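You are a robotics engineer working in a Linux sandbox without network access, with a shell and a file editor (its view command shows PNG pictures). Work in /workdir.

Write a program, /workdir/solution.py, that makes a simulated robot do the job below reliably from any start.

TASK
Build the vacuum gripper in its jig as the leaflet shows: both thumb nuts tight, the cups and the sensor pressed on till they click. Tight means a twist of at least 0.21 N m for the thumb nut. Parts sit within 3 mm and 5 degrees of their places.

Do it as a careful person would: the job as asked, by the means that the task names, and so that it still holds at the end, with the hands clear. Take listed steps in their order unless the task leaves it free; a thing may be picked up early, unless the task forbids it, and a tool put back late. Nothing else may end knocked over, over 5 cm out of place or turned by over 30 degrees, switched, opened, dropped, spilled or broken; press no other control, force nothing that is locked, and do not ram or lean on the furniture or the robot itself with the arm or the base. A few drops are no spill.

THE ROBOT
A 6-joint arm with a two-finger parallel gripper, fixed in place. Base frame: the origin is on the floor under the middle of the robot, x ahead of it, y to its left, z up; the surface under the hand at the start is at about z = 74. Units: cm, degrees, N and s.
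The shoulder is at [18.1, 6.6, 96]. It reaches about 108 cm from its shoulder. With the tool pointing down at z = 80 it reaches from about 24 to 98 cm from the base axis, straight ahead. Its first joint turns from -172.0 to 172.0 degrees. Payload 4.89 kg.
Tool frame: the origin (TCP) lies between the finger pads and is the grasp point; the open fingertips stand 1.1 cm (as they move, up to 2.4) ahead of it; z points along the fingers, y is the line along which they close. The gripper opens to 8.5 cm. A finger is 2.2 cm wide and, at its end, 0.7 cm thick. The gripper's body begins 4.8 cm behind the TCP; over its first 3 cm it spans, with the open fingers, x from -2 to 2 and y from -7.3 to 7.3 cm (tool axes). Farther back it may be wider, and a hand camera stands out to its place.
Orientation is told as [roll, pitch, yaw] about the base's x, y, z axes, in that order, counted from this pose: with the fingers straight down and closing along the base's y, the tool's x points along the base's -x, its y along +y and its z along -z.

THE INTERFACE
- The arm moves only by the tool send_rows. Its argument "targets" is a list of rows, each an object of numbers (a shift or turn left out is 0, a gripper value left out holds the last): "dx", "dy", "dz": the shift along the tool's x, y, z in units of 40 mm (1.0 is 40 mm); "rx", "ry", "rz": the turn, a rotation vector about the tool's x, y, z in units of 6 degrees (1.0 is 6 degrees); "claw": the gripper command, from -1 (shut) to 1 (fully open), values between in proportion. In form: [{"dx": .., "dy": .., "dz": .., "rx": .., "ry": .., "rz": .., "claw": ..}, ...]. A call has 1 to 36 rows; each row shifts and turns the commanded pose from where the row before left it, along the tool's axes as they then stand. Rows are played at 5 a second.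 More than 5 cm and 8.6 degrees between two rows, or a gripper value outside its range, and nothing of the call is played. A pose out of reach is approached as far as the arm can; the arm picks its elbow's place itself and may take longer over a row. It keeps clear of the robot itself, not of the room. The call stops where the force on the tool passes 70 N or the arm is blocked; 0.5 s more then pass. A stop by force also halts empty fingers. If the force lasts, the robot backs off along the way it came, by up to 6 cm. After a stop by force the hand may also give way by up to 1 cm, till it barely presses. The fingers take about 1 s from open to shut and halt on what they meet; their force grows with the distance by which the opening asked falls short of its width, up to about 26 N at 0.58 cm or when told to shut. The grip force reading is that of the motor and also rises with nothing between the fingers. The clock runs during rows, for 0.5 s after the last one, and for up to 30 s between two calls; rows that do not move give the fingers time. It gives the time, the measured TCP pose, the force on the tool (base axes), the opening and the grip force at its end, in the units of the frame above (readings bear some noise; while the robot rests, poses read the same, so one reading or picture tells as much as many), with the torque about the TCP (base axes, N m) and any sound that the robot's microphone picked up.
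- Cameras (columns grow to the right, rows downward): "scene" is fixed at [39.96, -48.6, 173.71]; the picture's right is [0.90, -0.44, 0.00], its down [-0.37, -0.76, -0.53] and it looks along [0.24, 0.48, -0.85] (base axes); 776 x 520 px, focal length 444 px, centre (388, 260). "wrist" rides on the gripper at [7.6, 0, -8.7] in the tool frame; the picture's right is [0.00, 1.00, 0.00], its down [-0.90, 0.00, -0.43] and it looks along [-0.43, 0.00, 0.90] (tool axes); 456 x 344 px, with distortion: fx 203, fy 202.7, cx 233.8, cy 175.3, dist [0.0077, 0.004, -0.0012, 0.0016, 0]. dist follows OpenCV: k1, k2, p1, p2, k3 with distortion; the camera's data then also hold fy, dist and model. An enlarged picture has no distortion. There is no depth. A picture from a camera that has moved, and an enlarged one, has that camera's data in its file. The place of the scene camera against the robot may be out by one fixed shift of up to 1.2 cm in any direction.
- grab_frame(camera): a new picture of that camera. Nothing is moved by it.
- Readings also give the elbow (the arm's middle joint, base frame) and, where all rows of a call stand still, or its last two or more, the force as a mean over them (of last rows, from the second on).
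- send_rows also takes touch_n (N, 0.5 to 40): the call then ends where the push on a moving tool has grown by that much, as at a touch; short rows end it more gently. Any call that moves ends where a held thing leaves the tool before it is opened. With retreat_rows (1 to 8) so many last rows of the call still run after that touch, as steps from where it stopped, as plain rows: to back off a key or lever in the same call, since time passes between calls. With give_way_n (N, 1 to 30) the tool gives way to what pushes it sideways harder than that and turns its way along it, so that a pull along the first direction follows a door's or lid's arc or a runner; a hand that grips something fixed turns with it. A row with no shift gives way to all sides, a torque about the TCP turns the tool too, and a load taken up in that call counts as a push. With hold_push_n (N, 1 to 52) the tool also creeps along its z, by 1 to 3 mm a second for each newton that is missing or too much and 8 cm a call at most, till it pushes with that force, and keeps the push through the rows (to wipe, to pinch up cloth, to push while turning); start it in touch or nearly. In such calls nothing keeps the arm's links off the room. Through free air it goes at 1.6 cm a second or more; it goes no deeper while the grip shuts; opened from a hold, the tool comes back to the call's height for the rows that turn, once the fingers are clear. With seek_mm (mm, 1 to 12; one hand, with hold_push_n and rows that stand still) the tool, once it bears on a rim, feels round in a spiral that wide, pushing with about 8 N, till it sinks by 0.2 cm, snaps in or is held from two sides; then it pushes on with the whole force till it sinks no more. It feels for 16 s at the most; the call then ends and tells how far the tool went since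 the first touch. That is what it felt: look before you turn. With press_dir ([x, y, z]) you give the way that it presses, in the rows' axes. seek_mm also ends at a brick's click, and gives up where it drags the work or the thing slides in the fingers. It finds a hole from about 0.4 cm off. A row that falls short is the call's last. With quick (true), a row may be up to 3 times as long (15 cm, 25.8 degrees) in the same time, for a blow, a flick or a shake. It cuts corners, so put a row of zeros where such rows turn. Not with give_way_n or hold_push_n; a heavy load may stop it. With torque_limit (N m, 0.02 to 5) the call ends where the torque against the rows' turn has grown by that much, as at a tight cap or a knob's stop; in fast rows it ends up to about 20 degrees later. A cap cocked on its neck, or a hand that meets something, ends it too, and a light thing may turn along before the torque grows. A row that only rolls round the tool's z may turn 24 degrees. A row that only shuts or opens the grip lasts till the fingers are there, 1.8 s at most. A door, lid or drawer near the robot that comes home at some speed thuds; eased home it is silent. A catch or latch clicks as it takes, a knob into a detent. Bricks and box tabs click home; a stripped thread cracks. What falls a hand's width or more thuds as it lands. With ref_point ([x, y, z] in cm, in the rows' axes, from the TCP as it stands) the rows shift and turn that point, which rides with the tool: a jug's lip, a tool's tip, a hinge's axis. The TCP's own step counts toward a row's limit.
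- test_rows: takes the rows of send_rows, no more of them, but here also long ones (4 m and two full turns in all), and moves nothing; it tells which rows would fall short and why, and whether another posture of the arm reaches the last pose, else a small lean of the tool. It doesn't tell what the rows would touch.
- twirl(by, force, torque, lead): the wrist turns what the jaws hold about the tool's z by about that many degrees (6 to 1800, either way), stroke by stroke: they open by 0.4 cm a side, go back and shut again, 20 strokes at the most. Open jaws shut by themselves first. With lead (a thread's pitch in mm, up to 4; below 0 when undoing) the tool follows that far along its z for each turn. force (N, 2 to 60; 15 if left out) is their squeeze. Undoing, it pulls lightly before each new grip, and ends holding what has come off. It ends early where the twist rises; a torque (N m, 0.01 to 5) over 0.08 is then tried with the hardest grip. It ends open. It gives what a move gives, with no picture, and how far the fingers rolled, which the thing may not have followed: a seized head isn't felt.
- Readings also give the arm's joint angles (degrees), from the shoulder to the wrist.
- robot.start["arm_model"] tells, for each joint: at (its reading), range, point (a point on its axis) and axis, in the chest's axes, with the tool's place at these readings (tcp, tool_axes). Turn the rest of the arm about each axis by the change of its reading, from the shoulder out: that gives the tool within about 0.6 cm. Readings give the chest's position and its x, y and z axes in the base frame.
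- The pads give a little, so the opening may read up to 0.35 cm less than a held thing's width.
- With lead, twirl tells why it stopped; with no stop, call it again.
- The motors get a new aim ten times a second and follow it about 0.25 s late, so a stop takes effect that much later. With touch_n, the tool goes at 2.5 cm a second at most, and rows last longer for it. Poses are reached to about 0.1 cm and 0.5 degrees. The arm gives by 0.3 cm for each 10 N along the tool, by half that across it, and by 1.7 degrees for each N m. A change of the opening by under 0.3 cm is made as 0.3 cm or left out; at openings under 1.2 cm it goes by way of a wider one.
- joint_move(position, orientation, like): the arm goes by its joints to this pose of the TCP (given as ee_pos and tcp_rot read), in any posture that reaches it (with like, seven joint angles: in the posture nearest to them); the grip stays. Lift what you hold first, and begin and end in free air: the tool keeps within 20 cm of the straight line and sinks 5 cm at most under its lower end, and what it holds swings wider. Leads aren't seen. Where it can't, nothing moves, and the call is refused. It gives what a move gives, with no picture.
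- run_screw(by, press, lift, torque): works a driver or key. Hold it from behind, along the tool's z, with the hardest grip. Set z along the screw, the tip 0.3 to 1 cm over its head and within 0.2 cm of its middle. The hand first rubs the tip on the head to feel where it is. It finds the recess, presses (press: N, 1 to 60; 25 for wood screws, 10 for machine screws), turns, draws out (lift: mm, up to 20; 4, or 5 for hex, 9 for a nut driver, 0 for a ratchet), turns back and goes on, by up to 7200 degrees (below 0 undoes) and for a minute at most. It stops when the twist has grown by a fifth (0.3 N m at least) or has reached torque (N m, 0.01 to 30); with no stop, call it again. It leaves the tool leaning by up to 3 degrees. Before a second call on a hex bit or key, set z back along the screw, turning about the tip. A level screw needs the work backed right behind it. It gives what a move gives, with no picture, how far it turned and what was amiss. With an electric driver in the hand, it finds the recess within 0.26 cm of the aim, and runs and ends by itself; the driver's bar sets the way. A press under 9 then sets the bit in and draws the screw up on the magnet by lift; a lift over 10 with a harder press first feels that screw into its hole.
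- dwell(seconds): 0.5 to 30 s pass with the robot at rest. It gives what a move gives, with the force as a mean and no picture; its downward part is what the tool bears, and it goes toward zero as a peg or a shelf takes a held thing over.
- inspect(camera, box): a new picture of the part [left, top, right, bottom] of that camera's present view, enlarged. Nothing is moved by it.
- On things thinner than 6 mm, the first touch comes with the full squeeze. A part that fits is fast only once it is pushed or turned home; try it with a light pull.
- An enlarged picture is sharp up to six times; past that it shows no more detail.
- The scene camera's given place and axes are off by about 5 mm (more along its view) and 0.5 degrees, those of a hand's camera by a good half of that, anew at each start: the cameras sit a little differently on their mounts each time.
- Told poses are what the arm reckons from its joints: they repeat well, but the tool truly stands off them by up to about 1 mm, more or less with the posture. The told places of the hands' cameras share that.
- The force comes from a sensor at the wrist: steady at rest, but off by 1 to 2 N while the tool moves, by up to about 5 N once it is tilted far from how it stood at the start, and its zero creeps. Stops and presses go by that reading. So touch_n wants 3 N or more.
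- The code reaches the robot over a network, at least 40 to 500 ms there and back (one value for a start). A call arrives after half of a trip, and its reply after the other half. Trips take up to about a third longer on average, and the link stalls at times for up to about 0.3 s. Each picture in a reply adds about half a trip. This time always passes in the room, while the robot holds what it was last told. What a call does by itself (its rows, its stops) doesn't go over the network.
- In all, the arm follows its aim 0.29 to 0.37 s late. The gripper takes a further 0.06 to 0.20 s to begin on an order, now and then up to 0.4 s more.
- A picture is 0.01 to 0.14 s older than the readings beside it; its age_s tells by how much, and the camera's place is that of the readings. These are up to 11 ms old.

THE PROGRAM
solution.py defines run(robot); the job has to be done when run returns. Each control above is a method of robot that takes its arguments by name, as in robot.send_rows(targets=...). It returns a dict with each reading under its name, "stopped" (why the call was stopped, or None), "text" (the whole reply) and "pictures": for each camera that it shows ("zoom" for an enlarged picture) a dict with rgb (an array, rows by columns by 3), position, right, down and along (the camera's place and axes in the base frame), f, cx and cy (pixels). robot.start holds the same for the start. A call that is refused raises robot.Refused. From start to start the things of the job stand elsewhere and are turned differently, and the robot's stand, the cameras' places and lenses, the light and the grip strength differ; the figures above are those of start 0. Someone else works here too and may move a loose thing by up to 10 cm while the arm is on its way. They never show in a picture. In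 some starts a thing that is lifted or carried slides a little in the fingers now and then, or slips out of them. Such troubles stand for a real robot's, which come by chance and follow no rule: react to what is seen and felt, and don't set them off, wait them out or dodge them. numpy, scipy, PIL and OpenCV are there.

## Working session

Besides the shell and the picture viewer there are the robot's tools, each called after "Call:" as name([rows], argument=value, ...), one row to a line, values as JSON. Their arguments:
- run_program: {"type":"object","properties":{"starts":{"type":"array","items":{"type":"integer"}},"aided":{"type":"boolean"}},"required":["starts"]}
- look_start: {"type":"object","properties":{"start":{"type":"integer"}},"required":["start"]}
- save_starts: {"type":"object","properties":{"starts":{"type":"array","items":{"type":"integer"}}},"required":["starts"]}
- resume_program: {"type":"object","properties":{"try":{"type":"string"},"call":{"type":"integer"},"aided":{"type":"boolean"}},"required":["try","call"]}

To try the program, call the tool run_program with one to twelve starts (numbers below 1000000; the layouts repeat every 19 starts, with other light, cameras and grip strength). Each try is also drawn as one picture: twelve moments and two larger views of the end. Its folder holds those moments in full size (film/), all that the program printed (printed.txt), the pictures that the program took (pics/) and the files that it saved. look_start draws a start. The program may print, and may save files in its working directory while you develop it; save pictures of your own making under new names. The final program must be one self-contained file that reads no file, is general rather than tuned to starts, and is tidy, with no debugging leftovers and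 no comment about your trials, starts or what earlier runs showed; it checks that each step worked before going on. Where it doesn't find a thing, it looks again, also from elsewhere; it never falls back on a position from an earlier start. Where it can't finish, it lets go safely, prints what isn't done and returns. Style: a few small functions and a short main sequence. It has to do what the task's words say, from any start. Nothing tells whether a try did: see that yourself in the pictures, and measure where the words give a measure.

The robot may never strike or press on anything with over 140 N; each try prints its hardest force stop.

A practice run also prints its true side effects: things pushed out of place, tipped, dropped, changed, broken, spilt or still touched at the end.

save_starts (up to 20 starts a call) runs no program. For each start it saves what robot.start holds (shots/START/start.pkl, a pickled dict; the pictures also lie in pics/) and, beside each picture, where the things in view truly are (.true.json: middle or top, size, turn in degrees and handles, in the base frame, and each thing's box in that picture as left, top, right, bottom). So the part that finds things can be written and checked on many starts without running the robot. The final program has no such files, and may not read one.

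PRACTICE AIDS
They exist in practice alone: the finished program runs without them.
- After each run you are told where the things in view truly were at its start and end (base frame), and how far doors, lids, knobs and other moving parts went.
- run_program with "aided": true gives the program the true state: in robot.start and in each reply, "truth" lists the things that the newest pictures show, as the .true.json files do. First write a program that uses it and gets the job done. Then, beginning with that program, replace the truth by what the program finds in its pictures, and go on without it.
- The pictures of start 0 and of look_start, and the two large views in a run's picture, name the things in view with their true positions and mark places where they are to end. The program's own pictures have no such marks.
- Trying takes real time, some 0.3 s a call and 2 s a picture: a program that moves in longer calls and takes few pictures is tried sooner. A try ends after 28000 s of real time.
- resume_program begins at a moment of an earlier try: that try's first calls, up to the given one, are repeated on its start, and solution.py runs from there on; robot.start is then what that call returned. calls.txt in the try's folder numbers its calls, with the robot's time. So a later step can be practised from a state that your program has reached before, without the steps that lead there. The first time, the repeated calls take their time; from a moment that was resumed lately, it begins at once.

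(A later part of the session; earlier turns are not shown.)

```bash
cd /workdir && cat dev/p1_shapes.py dev/p2_vision.py
```

```text
"""Builds the vacuum gripper in its jig.

Lengths are in cm and angles in degrees. A pose is a 4x4 matrix in the base frame. A part's own frame
has its origin under the middle of its foot, x along its length and z up.
"""
import contextlib
import copy
import functools
import itertools
from collections import namedtuple

import cv2
import numpy as np
from scipy.spatial.transform import Rotation

inv, norm = np.linalg.inv, np.linalg.norm


# ---------------------------------------------------------------- poses and shapes

def shift(x=0.0, y=0.0, z=0.0):
    pose = np.eye(4)
    pose[:3, 3] = x, y, z
    return pose


def turn(x=0.0, y=0.0, z=0.0):
    """The turn by a rotation vector."""
    pose = np.eye(4)
    pose[:3, :3] = Rotation.from_rotvec([x, y, z], degrees=True).as_matrix()
    return pose


def rotvec(pose):
    return Rotation.from_matrix(pose[:3, :3]).as_rotvec(degrees=True)


def apply(pose, points):
    return np.asarray(points, float) @ pose[:3, :3].T + pose[:3, 3]


def heading(pose):
    return np.degrees(np.arctan2(pose[1, 0], pose[0, 0]))


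def tilt(pose):
    return np.degrees(np.arccos(np.clip(pose[2, 2], -1, 1)))


def wrap(angle, period=360):
    return (angle + period / 2) % period - period / 2


def box(x, y, z0, z1, length, width, edges='tbv'):
    """A solid; edges names those that show in a picture: t(op), b(ottom), v(ertical)."""
    return (x, y, z0, z1, length / 2, width / 2, 0), edges


def rod(x, z0, z1, radius, edges='tbv', y=0):
    return (x, y, z0, z1, 0, 0, radius), edges


def ring(x, z, radius, y=0):
    """A circle that shows but has no bulk, such as the rim of a hole."""
    return rod(x, z, z, radius, 't', y)


def pair(make, *places):
    return [make(side * x) for x in places for side in (-1, 1)]


def rim(solid, spacing):
    """Points all round a solid's ground plan, the first one again at the end."""
    x, y, _, _, hx, hy, r = solid
    if r:
        angles = np.linspace(0, 2 * np.pi, 4 * int(np.clip(1.6 * r / spacing, 4, 12)) + 1)
        return np.c_[x + r * np.cos(angles), y + r * np.sin(angles)]
    corners = np.array([[-hx, -hy], [hx, -hy], [hx, hy], [-hx, hy], [-hx, -hy]]) + [x, y]
    return np.vstack([line(a, b, spacing)[:-1] for a, b in zip(corners, corners[1:])] + [corners[0]])


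def line(a, b, spacing):
    return np.linspace(a, b, int(norm(np.subtract(a, b)) / spacing) + 2)


def at_levels(plan, levels):
    return np.vstack([np.c_[plan, np.full(len(plan), z)] for z in levels])


class Shape:
    """Upright boxes and rods."""

    def __init__(self, pieces):
        self.pieces = pieces
        self.solids = np.array([solid for solid, _ in pieces if solid[3] > solid[2]], float)
        self.hulls = [at_levels(rim(s, .4 if s[6] else 99), s[2:4]) for s in self.solids]
        self.wires = np.vstack([at_levels(rim(s, .7), s[2:4]) for s in self.solids] +
                               [at_levels(rim(s, 99), line(s[2], s[3], .7)) for s in self.solids])
        low, high = self.wires.min(0), self.wires.max(0)
        self.corners = np.array(list(itertools.product(*zip(low, high))))
        self.middle, self.size = (low + high) / 2, high - low

    def distance(self, points):
        """How far each point is outside the shape; negative inside."""
        s, p = self.solids, points[..., None, :]
        qx, qy = abs(p[..., 0] - s[:, 0]) - s[:, 4], abs(p[..., 1] - s[:, 1]) - s[:, 5]
        flat = np.hypot(qx.clip(0), qy.clip(0)) + np.maximum(qx, qy).clip(max=0) - s[:, 6]
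        return np.maximum(flat, np.maximum(s[:, 2] - p[..., 2], p[..., 2] - s[:, 3])).min(-1)

    def edges(self, eye, spacing):
        """Points on the edges and on the outline as seen from the eye, and their tangents."""
        lines = []
        for solid, which in self.pieces:
            x, y, z0, z1, _, _, r = solid
            lines += [at_levels(rim(solid, spacing), [z]) for z, letter in ((z1, 't'), (z0, 'b')) if letter in which]
            posts = rim(solid, 99)[:4]
            if r:
                aside = np.arccos(min(1, r / np.hypot(eye[0] - x, eye[1] - y)))
                angles = np.arctan2(eye[1] - y, eye[0] - x) + np.array([-aside, aside])
                posts = np.c_[x + r * np.cos(angles), y + r * np.sin(angles)]
            lines += [line((*post, z0), (*post, z1), spacing) for post in posts if 'v' in which]
        starts, ends = np.vstack([points[:-1] for points in lines]), np.vstack([points[1:] for points in lines])
        return (starts + ends) / 2, (ends - starts) / norm(ends - starts, axis=1)[:, None]


STUD, BORE, STEMS = 3.4, 1.7, (-12, -8.2, 8.2, 12)
CARTRIDGE = [rod(0, .1, 2.96, .6, 'bv'), ring(0, 3.1, .5), rod(0, 0, 3.1, .48, '')]
SHAPES = {name: Shape(pieces) for name, pieces in dict(
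    jig=[box(0, 0, 0, .84, 28.8, 10.9, 't'), box(0, 0, .84, 1.97, 13.15, 7.97), ring(0, 1.97, 2.25),
         *pair(lambda x: box(x, 0, .84, 6.25, 1.55, 2.75), 10.08),
         *pair(lambda x: box(x, 0, 1.97, 2.57, 1.35, 4.07, 't'), 5.655), *pair(lambda x: ring(x, 2.68, .464), 5.73),
         *[piece for x in (-3.615, 3.615) for side in (-1, 1) for piece in
           (box(x, side * 3.21, 1.97, 2.57, 2.02, 1.255, 't'), ring(x, 2.68, .464, side * 3.286))]],
    racks=[box(-27.5, -3.4, 0, 1.2, 16, 3), box(-27.5, -3.4, 0, .7, 18.6, 1.5),
           box(-27.5, 3.7, 0, 1.2, 16.8, 3.4), box(-27.5, 3.7, 0, .7, 19.4, 1.5)],
    rests=[box(-20.5, -11, 0, .4, 10, 1.2), *pair(lambda x: box(x - 20.5, -11, 0, 1, .8, 4.5), 5),
           box(36.5, 4, 0, .4, 5.6, 1.2), *pair(lambda x: box(x + 36.5, 4, 0, 1, .8, 6.2), 2.8)],
    leaflet=[box(14.85, 0, -.3, 0, 29.7, 42, 't')],
    flange=[rod(0, 0, 1, 2.2, ''), box(0, 0, 1, 2.38, 9.6, 4.8),
            *pair(lambda x: rod(x, 2.38, 8.85, .4, 'bv'), STUD), *pair(lambda x: ring(x, 9, .3), STUD)],
    studs=pair(lambda x: rod(x, 2.38, 9, .4), STUD),
    gasket=[box(0, 0, 0, .3, 9.58, 4.78, 'tb'), box(0, 0, .3, .3, 4.43, 1.4, 't'),
            *pair(lambda x: ring(x, .3, .472), STUD)],
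    manifold=[box(0, 0, 0, 2.6, 9.57, 4.76), *pair(lambda x: box(x, 0, .7, 1.9, 1.1, 1.2, ''), 5.35),
              ring(0, 2.6, .65), *pair(lambda x: ring(x, 2.6, .65), BORE), *pair(lambda x: ring(x, 2.6, .478), STUD)],
    ejector=CARTRIDGE,
    filter=CARTRIDGE,
    beam=[box(0, 0, 0, 1.2, 27, 3.6), ring(0, 1.2, .65), *pair(lambda x: ring(x, 1.2, .65), BORE),
          *pair(lambda x: ring(x, 1.2, .425), STUD), *[ring(x, 1.2, .82) for x in STEMS]],
    stem=[rod(0, .03, .86, .795), rod(0, .86, 3.2, .6, 'bv'), rod(0, 3.2, 3.6, .5, 't'),
          rod(0, 3.6, 4.2, .4, 'v'), ring(0, 4.35, .3)],
    keeper=[box(0, 0, 0, .6, 27, 2.8), ring(0, .6, .475), *pair(lambda x: ring(x, .6, .425), STUD),
            *[ring(x, .6, .64) for x in STEMS]],
    nut=[rod(0, 0, .4, .8, 'bv'), ring(0, 0, .43), rod(0, .45, 1.43, 1.38), ring(0, 1.5, .43)],
    cup=[rod(0, 0, 1, .9, 'bv'), rod(0, 1.3, 1.5, 1.3, 'b'), rod(0, 1, 2.4, 1.05, ''), rod(0, 2.35, 2.4, 1.4, 't')],
    sensor=[rod(0, 0, .55, .45, ''), rod(0, .55, 2.43, .9), rod(0, 2.43, 3.05, .85, 'tv')],
).items()}

# The leaflet's steps. x: the place along the jig; z: the height of the part's foot over the table when it is home;
# entry: how far above home the part first meets the others.
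Step = namedtuple('Step', 'kind x z entry')
STEPS = [Step('flange', 0, 1.0, 1.1), Step('gasket', 0, 3.4, 6.6), Step('manifold', 0, 3.7, 6.3),
         Step('ejector', -BORE, 4.3, 2.0), Step('filter', 0, 4.3, 2.0), Step('ejector', BORE, 4.3, 2.0),
         Step('beam', 0, 6.3, 3.7), *[Step('stem', x, 6.6, .9) for x in STEMS], Step('keeper', 0, 7.5, 3.45),
         Step('nut', -STUD, 8.1, 1.9), Step('nut', STUD, 8.1, 1.9), *[Step('cup', x, 10.2, .75) for x in STEMS],
         Step('sensor', 0, 7.6, .5)]


@functools.lru_cache
def stack_shape(count):
    """The parts of the first so many steps, put together."""
    return Shape([((x + step.x, y, z0 + step.z, z1 + step.z, *rest), edges) for step in STEPS[:count]
                  for (x, y, z0, z1, *rest), edges in SHAPES[step.kind].pieces])


class Thing:
    def __init__(self, kind, pose, shape=None):
        self.kind, self.pose, self.shape, self.merit = kind, pose, shape or SHAPES[kind], 0

    @property
    def wires(self):
        return apply(self.pose, self.shape.wires)

    @property
    def middle(self):
        return apply(self.pose, self.shape.middle)

    @property
    def corners(self):
        return apply(self.pose, self.shape.corners)

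    def distance(self, points):
        return self.shape.distance(apply(inv(self.pose), points))

    def nearest(self, points, enough):
        """The least distance of the points, up to enough."""
        corners = self.corners
        near = ((points > corners.min(0) - enough) & (points < corners.max(0) + enough)).all(-1)
        return self.distance(points[near]).min(initial=enough)


def clearance(thing, others, enough=2.0):
    """The least gap between the thing and the others, up to enough; negative where they overlap."""
    wires, least = thing.wires, enough
    low, high = wires.min(0) - enough, wires.max(0) + enough
    for other in others:
        corners = other.corners
        if (corners.max(0) > low).all() and (corners.min(0) < high).all():
            least = min(least, other.nearest(wires, enough), thing.nearest(other.wires, enough))
    return least


def is_round(kind):
    return SHAPES[kind].size[0] < 4


def is_long(kind):
    return SHAPES[kind].size[0] > 20


def resting(kind, rotation, spot):
    """The thing so turned, with its middle over the spot and its lowest point level with it."""
    thing = Thing(kind, rotation)
    thing.pose = shift(*(spot - np.r_[thing.middle[:2], thing.wires[:, 2].min()])) @ rotation
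    return thing


# ---------------------------------------------------------------- the hand

DOWN = turn(y=180)
WIDE = 8.5


def finger_tip(opening):
    """How far the fingertips stand ahead of the TCP: they swing forward as they shut."""
    return min(np.sqrt(5.72 ** 2 - (opening / 2 - .47) ** 2) - 3.22, 2.42)


@functools.lru_cache
def hand_shape(opening):
    tip, half = finger_tip(opening), opening / 2
    pieces = [box(0, 0, -10.5, -4.8, 4, 8.6), rod(0, -30, -10.3, 4.2), box(-4.2, 0, -12.3, -8.4, 2.6, 4),
              box(7, 0, -12.5, -8.4, 5.6, 2.8)]
    for side in (-1, 1):
        pieces += [box(0, side * (half + .37), tip - 3.8, tip, 2.2, .74),
                   box(0, side * (half + .7), tip - 3.8, tip - .6, 1.4, 1.4),
                   box(0, side * (half + 1.5), tip - 6, tip - 3.8, 3, 3),
                   box(0, side * (half / 2 + 2.9), -9.5, tip - 5.5, 3.6, 4.9)]
    return Shape(pieces)


def hand_at(pose, opening):
    return Thing('hand', pose, hand_shape(round(opening, 1)))


# ---------------------------------------------------------------- measuring in pictures

def camera_pose(picture):
    pose = shift(*picture['position'])
    pose[:3, :3] = Rotation.from_matrix(np.c_[picture['right'], picture['down'], picture['along']]).as_matrix()
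    return pose


class Camera:
    def __init__(self, pose, f, centre, size):
        self.pose, self.f, self.centre, self.size = pose, f, centre, np.array(size)

    @property
    def eye(self):
        return self.pose[:3, 3]

    def project(self, points):
        q = apply(inv(self.pose), points)
        return q[..., :2] / q[..., 2:].clip(.1) * self.f + self.centre

    def on_level(self, pixels, z):
        """Where the pixels' lines of sight meet a level plane."""
        rays = ((pixels - self.centre) / self.f) @ self.pose[:3, :2].T + self.pose[:3, 2]
        return self.eye + rays * (z - self.eye[2]) / rays[..., 2:].clip(max=-.1)

    def inside(self, pixels, margin=3):
        return ((pixels > margin) & (pixels < self.size - margin - 1)).all(-1)

    def scale(self, thing):
        """Pixels to the cm at the thing."""
        return self.f / norm(thing.middle - self.eye)

    def silhouette(self, things, grow=0):
        mask = np.zeros(self.size[::-1], np.uint8)
        for thing in things:
            for hull in thing.shape.hulls:
                hull = apply(thing.pose, hull)
                hull = hull[(hull - self.eye) @ self.pose[:3, 2] > .5]
                if len(hull):
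                    pixels = cv2.convexHull(np.round(self.project(hull) * 8).astype(np.int32))
                    cv2.fillConvexPoly(mask, pixels, 1, shift=3)
        return cv2.dilate(mask, np.ones((2 * grow + 1,) * 2)) > 0


class View(Camera):
    """An undistorted picture, and the hand that shows in it; told is the camera's pose before its correction."""

    def __init__(self, picture, told, correction, hand):
        self.told, self.hand = told, hand
        self.image = cv2.GaussianBlur(picture['rgb'].astype(np.float32), (0, 0), .8)
        centre = np.array([picture['cx'], picture['cy']]) - .5
        super().__init__(self.told @ correction, picture['f'], centre, self.image.shape[1::-1])

    def colours(self, pixels):
        pixels = pixels.astype(np.float32)
        return cv2.remap(self.image, pixels[..., 0], pixels[..., 1], cv2.INTER_CUBIC, borderMode=cv2.BORDER_REPLICATE)

    def hidden(self, points, things, margin):
        """Which points have one of the things between them and the camera."""
        rays = self.eye - points
        steps = points[:, None] + rays[:, None] * np.geomspace(.004, .75, 48)[:, None]
        hidden = np.zeros(steps.shape[:2], bool)
        for thing in things:
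            corners = thing.corners
            near = ((steps > corners.min(0) - .2) & (steps < corners.max(0) + .2)).all(-1)
            hidden[near] |= thing.distance(steps[near]) < margin
        return hidden.any(1)

    def outline(self, thing, others):
        """The thing's visible edge points, their pixels and their normals in the picture."""
        spacing = np.clip(8 / self.scale(thing), .1, .4)
        points, tangents = thing.shape.edges(apply(inv(thing.pose), self.eye), spacing)
        points, ahead = apply(thing.pose, points), apply(thing.pose, points + .01 * tangents)
        keep = self.inside(self.project(points))
        keep[keep] = ~self.hidden(points[keep], [thing], -.012)
        keep[keep] = ~self.hidden(points[keep], [self.hand], .08) & ~self.hidden(points[keep], others, -.012)
        pixels = self.project(points[keep])
        along = self.project(ahead[keep]) - pixels
        return points[keep], pixels, np.c_[-along[:, 1], along[:, 0]] / norm(along, axis=1)[:, None].clip(1e-9)

    def contrast(self, pixels, normals, reach):
        """The colour gradient across each edge point, in half pixels from -reach to reach."""
        steps = np.arange(-reach - .5, reach + .6, .5)
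        across = pixels[:, None] + normals[:, None] * steps[:, None]
        profile = sum(self.colours(across + side * normals[:, None, ::-1] * [-1, 1]) for side in (-1, 0, 1)) / 3
        return norm(profile[:, 2:] - profile[:, :-2], axis=2)

    def offsets(self, pixels, normals, reach):
        """How many pixels the nearest strong edge is off along each normal, and a weight for it."""
        g = self.contrast(pixels, normals, reach + .5)
        steps = np.arange(-reach, reach + .1, .5)
        before, at, after = g[:, :-2], g[:, 1:-1], g[:, 2:]
        score = np.sqrt(at) * (at > before) * (at >= after) * np.exp(-(steps / reach) ** 2)
        best = np.arange(len(g)), score.argmax(1)
        before, at, after = before[best], at[best], after[best]
        fine = .25 * np.clip((before - after) / (before - 2 * at + after - 1e-6), -1, 1)
        return steps[best[1]] + fine, np.clip((at - 1.5) / 6, 0, 1) * (score[best] > 0)


def edge_equations(view, thing, others, reach):
    """Weighted equations for a small motion (shift, turn about its middle) of the thing, and for one of the camera."""
    points, pixels, normals = view.outline(thing, others)
    if not len(points):
        return np.zeros((0, 6)), np.zeros((0, 6)), np.zeros(0), np.zeros(0)
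    q = apply(inv(view.pose), points)
    scale = view.f / q[:, 2].mean()
    reach = max(2, round(reach * scale))
    offsets, weights = view.offsets(pixels, normals, reach)
    slope = np.c_[normals, -(normals * q[:, :2]).sum(1) / q[:, 2]] * view.f / q[:, 2:]
    world = slope @ view.pose[:3, :3].T
    own = np.c_[world, np.radians(np.cross(points - thing.middle, world))]
    return own / scale, -np.c_[slope, np.radians(np.cross(q, slope))] / scale, offsets / scale, weights


def all_equations(views, thing, others, reach):
    return map(np.concatenate, zip(*[edge_equations(view, thing, others, reach) for view in views]))


def solve(rows, offsets, weights, tolerance, moved, spread):
    """A robust least-squares step; spread tells how far each unknown is expected to move in all."""
    step = np.zeros(rows.shape[1])
    for _ in range(6):
        w = weights / (1 + ((offsets - rows @ step) / tolerance) ** 2) / (4 * tolerance) ** 2
        step = np.linalg.solve(rows.T @ (rows * w[:, None]) + np.diag(spread ** -2.0),
                               rows.T @ (w * offsets) - moved / spread ** 2)
    return step


def nudge(thing, step):
    middle = thing.middle
    thing.pose = shift(*(middle + step[:3])) @ turn(*step[3:]) @ shift(*-middle) @ thing.pose


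def fit(views, thing, spread, others=(), reach=.3, axes=np.eye(4)):
    """Moves the thing till its edges lie on those of the pictures; returns the share of them that do.

    spread is the expected error of its shift and turn about the given axes."""
    basis, moved = np.kron(np.eye(2), axes[:3, :3]), np.zeros(6)
    for span in np.geomspace(reach, .04, 6):
        rows, _, offsets, weights = all_equations(views, thing, others, span)
        step = solve(rows @ basis, offsets, weights, span / 4, moved, np.array(spread, float))
        nudge(thing, basis @ step)
        moved += step
    return support(views, thing, others)


def fit_again(views, thing, moves, spread, others=(), reach=.3, axes=np.eye(4)):
    """Fits the thing; unless it fits well, does so also after each of the moves and keeps a clearly better fit."""
    guesses = [copy.copy(thing) for _ in moves]
    first = best = fit(views, thing, spread, others, reach, axes)
    for guess, move in zip(guesses if first < .88 else (), moves):
        nudge(guess, np.kron(np.eye(2), axes[:3, :3]) @ move)
        share = fit(views, guess, spread, others, reach, axes)
        if share > max(best, first + .08):
            thing.pose, best = guess.pose, share
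    return best


def shifts(direction, distances):
    return [np.r_[np.multiply(direction, distance), 0, 0, 0] for distance in distances]


def support(views, thing, others=()):
    _, _, offsets, weights = all_equations(views, thing, others, .12)
    limit = max(.04, 1.2 / min(view.scale(thing) for view in views))
    return float((weights * (abs(offsets) < limit)).sum() / max(len(offsets), 20))


def fit_camera(views, jig, others, correction):
    """Fits the jig's pose and the camera's true seat on its mount to several views; returns the correction."""
    spread, moved = np.array([3, 3, 1, .001, .001, 10, .3, .3, .3, .5, .5, .5]), np.zeros(12)
    for span in np.geomspace(.6, .05, 9):
        own, camera, offsets, weights = all_equations(views, jig, others, span)
        step = solve(np.c_[own, camera], offsets, weights, span / 4, moved, spread)
        nudge(jig, step[:6])
        correction = correction @ shift(*step[6:9]) @ turn(*step[9:])
        moved += step
        for view in views:
            view.pose = view.told @ correction
    return correction
```

```bash
cd /workdir && cat dev/p3_find.py dev/p4_arm.py
```

```text
# ---------------------------------------------------------------- finding things in pictures

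# Each paint's ranges of log(red / green), log(blue / green) and log(green / the table's green).
PAINTS = dict(table=(-9, -.33, -.42, -.02, -9, 9), violet=(-.42, .3, .5, 9, -9, 9), navy=(-9, -.42, .35, 9, -9, 9),
              sky=(-1.2, -.28, .1, .55, -.9, 9), grey=(-.3, .25, -.25, .25, -.55, 9), black=(-.45, .3, -.3, .3, -9, -.35),
              red=(.6, 9, -.45, .6, -9, 9), orange=(.38, 1.3, -9, -.4, -9, 9), yellow=(-.2, .35, -9, -.5, -9, 9),
              brass=(-9, .4, -9, -.45, -9, 9))
PAINT_OF = dict(keeper='red', manifold='navy', beam='grey', flange='grey', gasket='black', sensor='orange',
                cup='sky', stem='brass', ejector='yellow', filter='grey', nut='black')
# The parts whose paint stands out against a fixture or a part that is built in.
STANDS_OUT = dict(jig=('keeper', 'gasket', 'sensor', 'cup', 'stem', 'ejector', 'nut'),
                  racks=('keeper', 'manifold', 'beam', 'flange', 'sensor', 'cup', 'stem', 'ejector'),
                  rests=('keeper', 'manifold', 'beam', 'flange', 'gasket', 'sensor', 'cup', 'stem', 'ejector'),
                  flange=('gasket', 'manifold', 'ejector', 'stem', 'cup', 'sensor'), gasket=('manifold', 'ejector', 'filter', 'beam', 'stem'),
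                  manifold=('ejector', 'filter', 'beam', 'stem', 'keeper', 'nut', 'sensor'),
                  beam=('stem', 'keeper', 'nut', 'cup', 'sensor'), keeper=('nut', 'cup', 'sensor'),
                  studs=('gasket', 'manifold', 'ejector', 'stem', 'keeper', 'nut', 'cup'), stem=('keeper', 'nut', 'cup'), ejector=('beam', 'keeper', 'nut', 'cup', 'sensor'),
                  filter=('ejector', 'stem', 'keeper', 'nut', 'cup', 'sensor'), nut=('cup', 'sensor'), cup=('sensor',))
UNKNOWN = .4


def paints(view):
    """A mask for each paint."""
    logs = np.log(view.image.clip(0) + 3)
    red, blue, light = logs[..., 0] - logs[..., 1], logs[..., 2] - logs[..., 1], logs[..., 1]
    green = (red < -.4) & (blue > -.5) & (blue < .05)
    if green.any():
        blue, light = blue - np.median(blue[green]) - .2, light - np.median(light[green])
    masks = {name: (red > a) & (red < b) & (blue > c) & (blue < d) & (light > e) & (light < f)
             for name, (a, b, c, d, e, f) in PAINTS.items()}
    masks['mirror'] = masks['table'] & (light < -.6)
    return masks


def paint_mask(masks, kind):
    """Where a part of the kind may show: the sensor has a steel body, and a nut's gloss mirrors the table."""
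    return masks[PAINT_OF[kind]] | masks[dict(sensor='grey', nut='mirror').get(kind, PAINT_OF[kind])]


def blobs(mask, least):
    """The patches of at least so many pixels, the largest first, each as its pixels."""
    count, labels, stats, _ = cv2.connectedComponentsWithStats(mask.astype(np.uint8))
    order = sorted(range(1, count), key=lambda i: -stats[i, cv2.CC_STAT_AREA])
    return [np.argwhere(labels == i)[:, ::-1] for i in order if stats[i, cv2.CC_STAT_AREA] >= least]


def match(view, mask, guesses, span):
    """Slides each guess by up to span to where its silhouette covers the mask best; returns them, the best first."""
    middle, size = guesses[0].middle, guesses[0].shape.size
    scale = np.clip(14 / size[1], 2.5, 9)
    slide = int(span * scale) + 1
    half = int((.6 * norm(size) + size[2] / 2 + .5) * scale) + slide
    above = Camera(shift(*view.eye) @ turn(x=180), scale * (view.eye[2] - middle[2]), 0, (2 * half + 1,) * 2)
    above.centre = half - above.project(middle)
    pixels = view.project(above.on_level(np.dstack(np.indices(above.size)[::-1]), middle[2])).astype(np.float32)
    plan = cv2.remap(mask.astype(np.float32), pixels[..., 0], pixels[..., 1], cv2.INTER_LINEAR, borderValue=UNKNOWN)
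    for guess in guesses:
        inside = above.silhouette([guess])[slide:-slide, slide:-slide].astype(np.float32)
        border = cv2.dilate(inside, np.ones((5, 5))) - inside
        scores = cv2.matchTemplate(plan, inside / (inside.sum() + 1) - border / (border.sum() + 1), cv2.TM_CCORR)
        _, guess.merit, _, (column, row) = cv2.minMaxLoc(scores)
        guess.pose = shift((column - slide) / scale, (slide - row) / scale) @ guess.pose
    return sorted(guesses, key=lambda guess: -guess.merit)


def postures(kind):
    """The ways that a part may rest: for each a list of its turns, and how much less likely it is than upright."""
    if is_round(kind):
        lying = [turn(z=yaw) @ turn(y=dict(stem=95, cup=88).get(kind, 90)) for yaw in range(0, 360, 15)]
        return [([np.eye(4)], 0), (lying, .1)] + [([turn(x=180)], .08)] * (kind in ('cup', 'nut', 'sensor'))
    rolls = (0, -33, 33, 90) if kind == 'keeper' else (0,)
    step = 4 if is_long(kind) else 9
    return [([turn(z=yaw) @ turn(x=roll) for yaw in range(0, 180, step)], .1 * bool(roll)) for roll in rolls]


def lift_onto(view, thing, solids):
    """Slides the thing up its line of sight till it is no longer sunk in what stands there."""
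    ray = view.eye - thing.middle
    if clearance(thing, solids, .1) < -min(thing.shape.size[2] / 8, .2):
        while clearance(thing, solids, .1) < -.02:
            thing.pose = shift(*(ray * .1 / ray[2])) @ thing.pose


def level_seen(view, pixel, level, solids):
    """The height at which the pixel's line of sight first meets one of the solids, or else the table."""
    points = line(view.eye, view.on_level(pixel, level), .1)
    met = np.any([thing.distance(points) < 0 for thing in solids], axis=0)
    return points[met, 2].max(initial=level)


def identify(view, mask, kind, pixels, level, fixed):
    """The part of this kind that explains a patch best."""
    size, solids = SHAPES[kind].size, [thing for thing in fixed if thing.kind != 'leaflet']
    top = level_seen(view, pixels.mean(0), level, solids)
    best = Thing(kind, np.eye(4))
    levels = (level, top) if level + 1.5 < top < view.eye[2] - 10 else (level,)
    for z, (turns, doubt) in itertools.product(levels, postures(kind)):
        patch = view.on_level(pixels, z + min(size) / 2)
        spot, span = np.r_[patch.mean(0)[:2], z], np.clip(np.ptp(patch, axis=0).max() / 2, size[0] / 3 + 1.5, 11)
        parts = match(view, mask, [resting(kind, rotation, spot) for rotation in turns], span)
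        for part in parts[:6 if is_round(kind) else 1]:
            if part.merit > max(.4, best.merit - 1 + doubt):
                lift_onto(view, part, solids)
                part.merit += fit([view], part, [.3, .3, .01, .01, .01, 6], fixed, .4) - doubt
                best = max(best, part, key=lambda part: part.merit)
    return best


def camouflage(view, kind, fixed, grow, beyond):
    """Where a part of the kind could not be told from the hand or from what stands there."""
    for thing in (*fixed, *[Thing('studs', thing.pose) for thing in fixed if thing.kind == 'flange'], view.hand):
        shows = kind in STANDS_OUT.get(thing.kind, ())
        beyond = beyond & ~view.silhouette([thing]) if shows else beyond | view.silhouette([thing], grow)
    return beyond


def detect(view, level, fixed, kinds):
    """What may be loose parts of these kinds in a picture; level is the table's height, fixed all else that may show."""
    masks, scale = paints(view), view.f / (view.eye[2] - level)
    grow, table = int(.25 * scale) + 1, np.zeros(view.size[::-1], np.uint8)
    patches = blobs(masks['table'], 1000)
    if patches:
        cv2.fillConvexPoly(table, cv2.convexHull(np.vstack(patches).astype(np.int32)), 1)
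    found = []
    for kind in filter(kinds.__contains__, PAINT_OF):
        unknown = camouflage(view, kind, fixed, grow, table == 0)
        unknown |= view.silhouette([part for part in found if part.kind != 'stem'], grow)
        mask = np.where(unknown, UNKNOWN, paint_mask(masks, kind))
        least = (.12 if kind in ('sensor', 'nut') else .25) * min(SHAPES[kind].size[:2].prod(), 30) * scale ** 2
        for pixels in blobs(masks[PAINT_OF[kind]] & ~unknown, least):
            while len(pixels) > least:
                part = identify(view, mask, kind, pixels, level, fixed)
                covered = view.silhouette([part], grow)
                left = pixels[~covered[pixels[:, 1], pixels[:, 0]]]
                if part.merit < 1.1 or len(pixels) - len(left) < least:
                    break
                part.merit += min(scale, 25) / 100
                found.append(part)
                pixels, mask[covered] = left, UNKNOWN
    return found


def merge(known, found):
    """Of parts that would fill the same space, keeps the best seen."""
    kept = []
    for part in sorted(known + found, key=lambda part: -part.merit):
        if clearance(part, kept, .1) > -.1 and all(other.distance(part.middle) > .4 for other in kept):
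            kept.append(part)
    return kept


def is_gone(view, part):
    """Whether the picture shows bare table where the part was."""
    shadow, masks = view.silhouette([part]), paints(view)
    return shadow.sum() > 30 and (masks['table'] & ~masks['mirror'])[shadow].mean() > .55


def shows_paint(view, part, others):
    """How well the part's paint fills its top and sides in the picture, and ends at its outline."""
    points = apply(part.pose, np.vstack([at_levels(rim(solid, .3), line(*solid[2:4], .2)) for solid in part.shape.solids]))
    points = points + (part.middle - points) * .12
    points = points[view.inside(view.project(points))]
    points = points[~view.hidden(points, [view.hand, *others], 0)]
    columns, rows = view.project(points).astype(int).T
    masks, grow = paints(view), int(.2 * view.scale(part)) + 1
    border = view.silhouette([part], 3 * grow) & ~camouflage(view, part.kind, others, grow, view.silhouette([part], grow))
    spill = masks[PAINT_OF[part.kind]][border & ~view.silhouette([part], grow)]
    return paint_mask(masks, part.kind)[rows, columns].sum() / (len(points) + 1) - 3 * spill.sum() / (len(spill) + 50)


def is_upside_down(view, cartridge):
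    """A cartridge's two dark O-rings lie near its foot."""
    eye = apply(inv(cartridge.pose), view.eye)
    angles = np.arctan2(eye[1], eye[0]) + np.linspace(-.7, .7, 9)
    levels = np.arange(.3, 1.45, .04)
    dips = []
    for z in (levels, 3.1 - levels):
        points = apply(cartridge.pose, at_levels(.6 * np.c_[np.cos(angles), np.sin(angles)], z))
        green = np.median(view.colours(view.project(points).reshape(len(z), -1, 2))[..., 1], axis=1)
        dips.append(1 - green.min() / np.median(green))
    return dips[1] > max(.25, 2 * dips[0])


def find_jig(view, level):
    masks = paints(view)
    for pixels in blobs(cv2.morphologyEx(masks['violet'].astype(np.uint8), cv2.MORPH_CLOSE, np.ones((3, 3))), 300)[:3]:
        spot = view.on_level(pixels.mean(0), level + 2) - [0, 0, 2]
        jig = match(view, ~masks['table'], [resting('jig', turn(z=yaw), spot) for yaw in range(45, 136, 3)], 3)[0]
        if fit([view], jig, [1, 1, .01, .01, .01, 3], reach=.5) > .6:
            return jig


def find_leaflet(views, jig):
    """The leaflet leans back behind the jig; its outline is sought against the table, without its print."""
    blanks = [copy.copy(view) for view in views]
    for view in blanks:
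        view.image = cv2.GaussianBlur(np.dstack([paints(view)['table'].astype(np.float32) * 50] * 3), (0, 0), 1)
    guesses = [Thing('leaflet', jig.pose @ shift(x, y) @ turn(z=-90) @ turn(y=-61))
               for x in (-10, -5, 0, 5, 10) for y in (-16, -21)]
    return max(guesses, key=lambda guess: fit(blanks, guess, [4, 4, .01, .01, .01, 8], reach=4))


# ---------------------------------------------------------------- the arm

SHOULDER = np.array([6, 0, 96])


class Setback(Exception):
    """Something went wrong; it may be tried again."""


class Defeat(Exception):
    """The job cannot be finished."""


def bearing(point):
    return np.degrees(np.arctan2(point[1], point[0] - SHOULDER[0]))


def outward(angle, point):
    """The turn that leans downward fingers away from the robot."""
    return turn(z=bearing(point)) @ turn(y=-angle) @ turn(z=-bearing(point))


def lean_and_yaw(pose):
    """The hand's lean as a rotation vector, and its yaw as the last joint can take it."""
    axis = np.cross([0, 0, -1], pose[:3, 2])
    lean = axis / max(norm(axis), 1e-9) * tilt(pose @ DOWN)
    ahead = bearing(wrist_joints(pose)[-1])
    return np.r_[lean, ahead + wrap(heading(turn(*-lean) @ pose @ DOWN) - ahead)]


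def wrist_joints(pose):
    """The middles of the wrist's three housings, from the hand back to the forearm."""
    last = pose[:3, 3] - 24.2 * pose[:3, 2]
    azimuth = np.radians(bearing(last)) - np.arcsin(13.3 / max(norm((last - SHOULDER)[:2]), 13.3))
    side = np.array([-np.sin(azimuth), np.cos(azimuth), 0])
    link = np.cross(side, pose[:3, 2])
    middle = last + 10 * link / norm(link)
    return np.array([last, middle, middle - 13.3 * side])


def in_reach(pose, limit=80.8):
    forearm_end = wrist_joints(pose)[-1]
    return 18 < norm(forearm_end - SHOULDER) < limit and abs(lean_and_yaw(pose)[3] - bearing(forearm_end)) < 150


def raised(pose, z):
    """The pose at another height, drawn in toward the robot if it has to be."""
    pose = shift(z=z - pose[2, 3]) @ pose
    while norm(wrist_joints(pose)[-1] - SHOULDER) > 80.8:
        pose = shift(*apply(turn(z=bearing(pose[:3, 3])), [-.5, 0, 0])) @ pose
    return pose


def between(start, goal, step):
    """Poses along the straight way, both ends included."""
    a, b = (np.r_[pose[:3, 3], lean_and_yaw(pose)] for pose in (start, goal))
    count = int(max(norm((b - a)[:3]) / step, (norm((b - a)[3:6]) + abs((b - a)[6])) / 8)) + 1
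    return [shift(*v[:3]) @ turn(*v[3:6]) @ turn(z=v[6]) @ DOWN for v in np.linspace(a, b, count + 1)]


def row(start, goal):
    change = inv(start) @ goal
    return dict(zip(('dx', 'dy', 'dz', 'rx', 'ry', 'rz'), map(float, np.r_[change[:3, 3] / 4, rotvec(change) / 6])))


def claw(opening):
    return dict(claw=float(np.clip(2 * opening / WIDE - 1, -1, 1)))


class Arm:
    """The robot's controls in terms of poses. load is the part in the fingers, posed in the tool frame."""

    def __init__(self, robot):
        self.robot, self.load, self.sounds = robot, None, []
        self.read(robot.start)
        exact = self.pose.copy()
        exact[:3, :3] = Rotation.from_matrix(np.transpose(robot.start['arm_model']['tool_axes'])).as_matrix()
        self.lens = robot.start['pictures']['wrist']
        self.mount, self.correction = inv(exact) @ camera_pose(self.lens), np.eye(4)

    def read(self, reply):
        roll, pitch, yaw = reply['tcp_rot']
        self.pose = shift(*reply['ee_pos']) @ turn(z=yaw) @ turn(y=pitch) @ turn(x=roll) @ DOWN
        self.opening, self.force = reply['width'], np.array(reply['contact_force'])
        self.sounds += [text for text in reply['text'].splitlines() if text.startswith('heard')]
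        return reply

    @property
    def held(self):
        """The load as it stands in the room."""
        return Thing(self.load.kind, self.pose @ self.load.pose)

    def play(self, rows, **options):
        """Plays rows; True if they ran to their end. Only rows that feel their way are expected to stop."""
        for first in range(0, len(rows), 36):
            load, before = self.load, self.opening
            stopped = self.read(self.robot.send_rows(targets=rows[first:first + 36], **options))['stopped']
            lost = self.opening < .3 or 'left the tool' in str(stopped)
            if load and (lost or self.opening < before - .45):
                self.load = None if lost else load
                raise Setback(f'the {load.kind} slipped')
            if stopped and not options:
                raise Setback(f'the arm was stopped: {stopped}')
            if stopped:
                return False
        return True

    def move(self, *poses, step=3.5, opening=None, **options):
        """Moves straight from pose to pose, with a pause at each corner."""
        rows = []
        for start, goal in zip((self.pose, *poses), poses):
            way = between(start, goal, step)
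            rows += [{}] * bool(rows) + [row(a, b) for a, b in zip(way, way[1:])]
        if opening:
            rows[0].update(claw(opening))
        return self.play(rows, **options)

    def rise(self, height, step=1.0, **options):
        return self.move(shift(z=height) @ self.pose, step=step, **options)

    def settle(self, goal):
        for tolerance in (.04, .05, .06, .08, .1):
            self.move(goal, step=1)
            if norm((self.pose - goal)[:2, 3]) < tolerance and norm(rotvec(inv(goal) @ self.pose)) < 9 * tolerance:
                return

    def relax(self):
        """Takes the push off the tool."""
        if self.force[2] > 3:
            self.rise(.04 * self.force[2])

    def grip(self, opening):
        self.play([claw(opening)])

    def release(self):
        self.load = None
        self.grip(self.opening + 1.2)

    def picture(self, left=0, top=0, right=1, bottom=1):
        """A part of the wrist camera's view, given in shares of its width and height."""
        height, width = self.lens['rgb'].shape[:2]
        box = [int(round(edge)) for edge in (left * width, top * height, right * width, bottom * height)]
        picture = self.robot.inspect(camera='wrist', box=box)['pictures']['zoom']
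        return View(picture, self.pose @ self.mount, self.correction, hand_at(self.pose, self.opening))

    def look(self, points, margin):
        """An enlarged picture that takes in the points."""
        lens = self.lens
        q = apply(inv(self.pose @ self.mount @ self.correction), points)
        depth, size = q[:, 2:].clip(3), np.array(lens['rgb'].shape[1::-1])
        shares = (q[:, :2] / depth * lens['f'] + [lens['cx'], lens['cy']]) / size
        pad = margin * lens['f'] / depth / size
        low, high = (shares - pad).min(0).clip(0, 1), (shares + pad).max(0).clip(0, 1)
        span = max((high - low).max(), 1 / 6)
        low = ((low + high - span) / 2).clip(0, 1 - span)
        return self.picture(*low, *(low + span))
```

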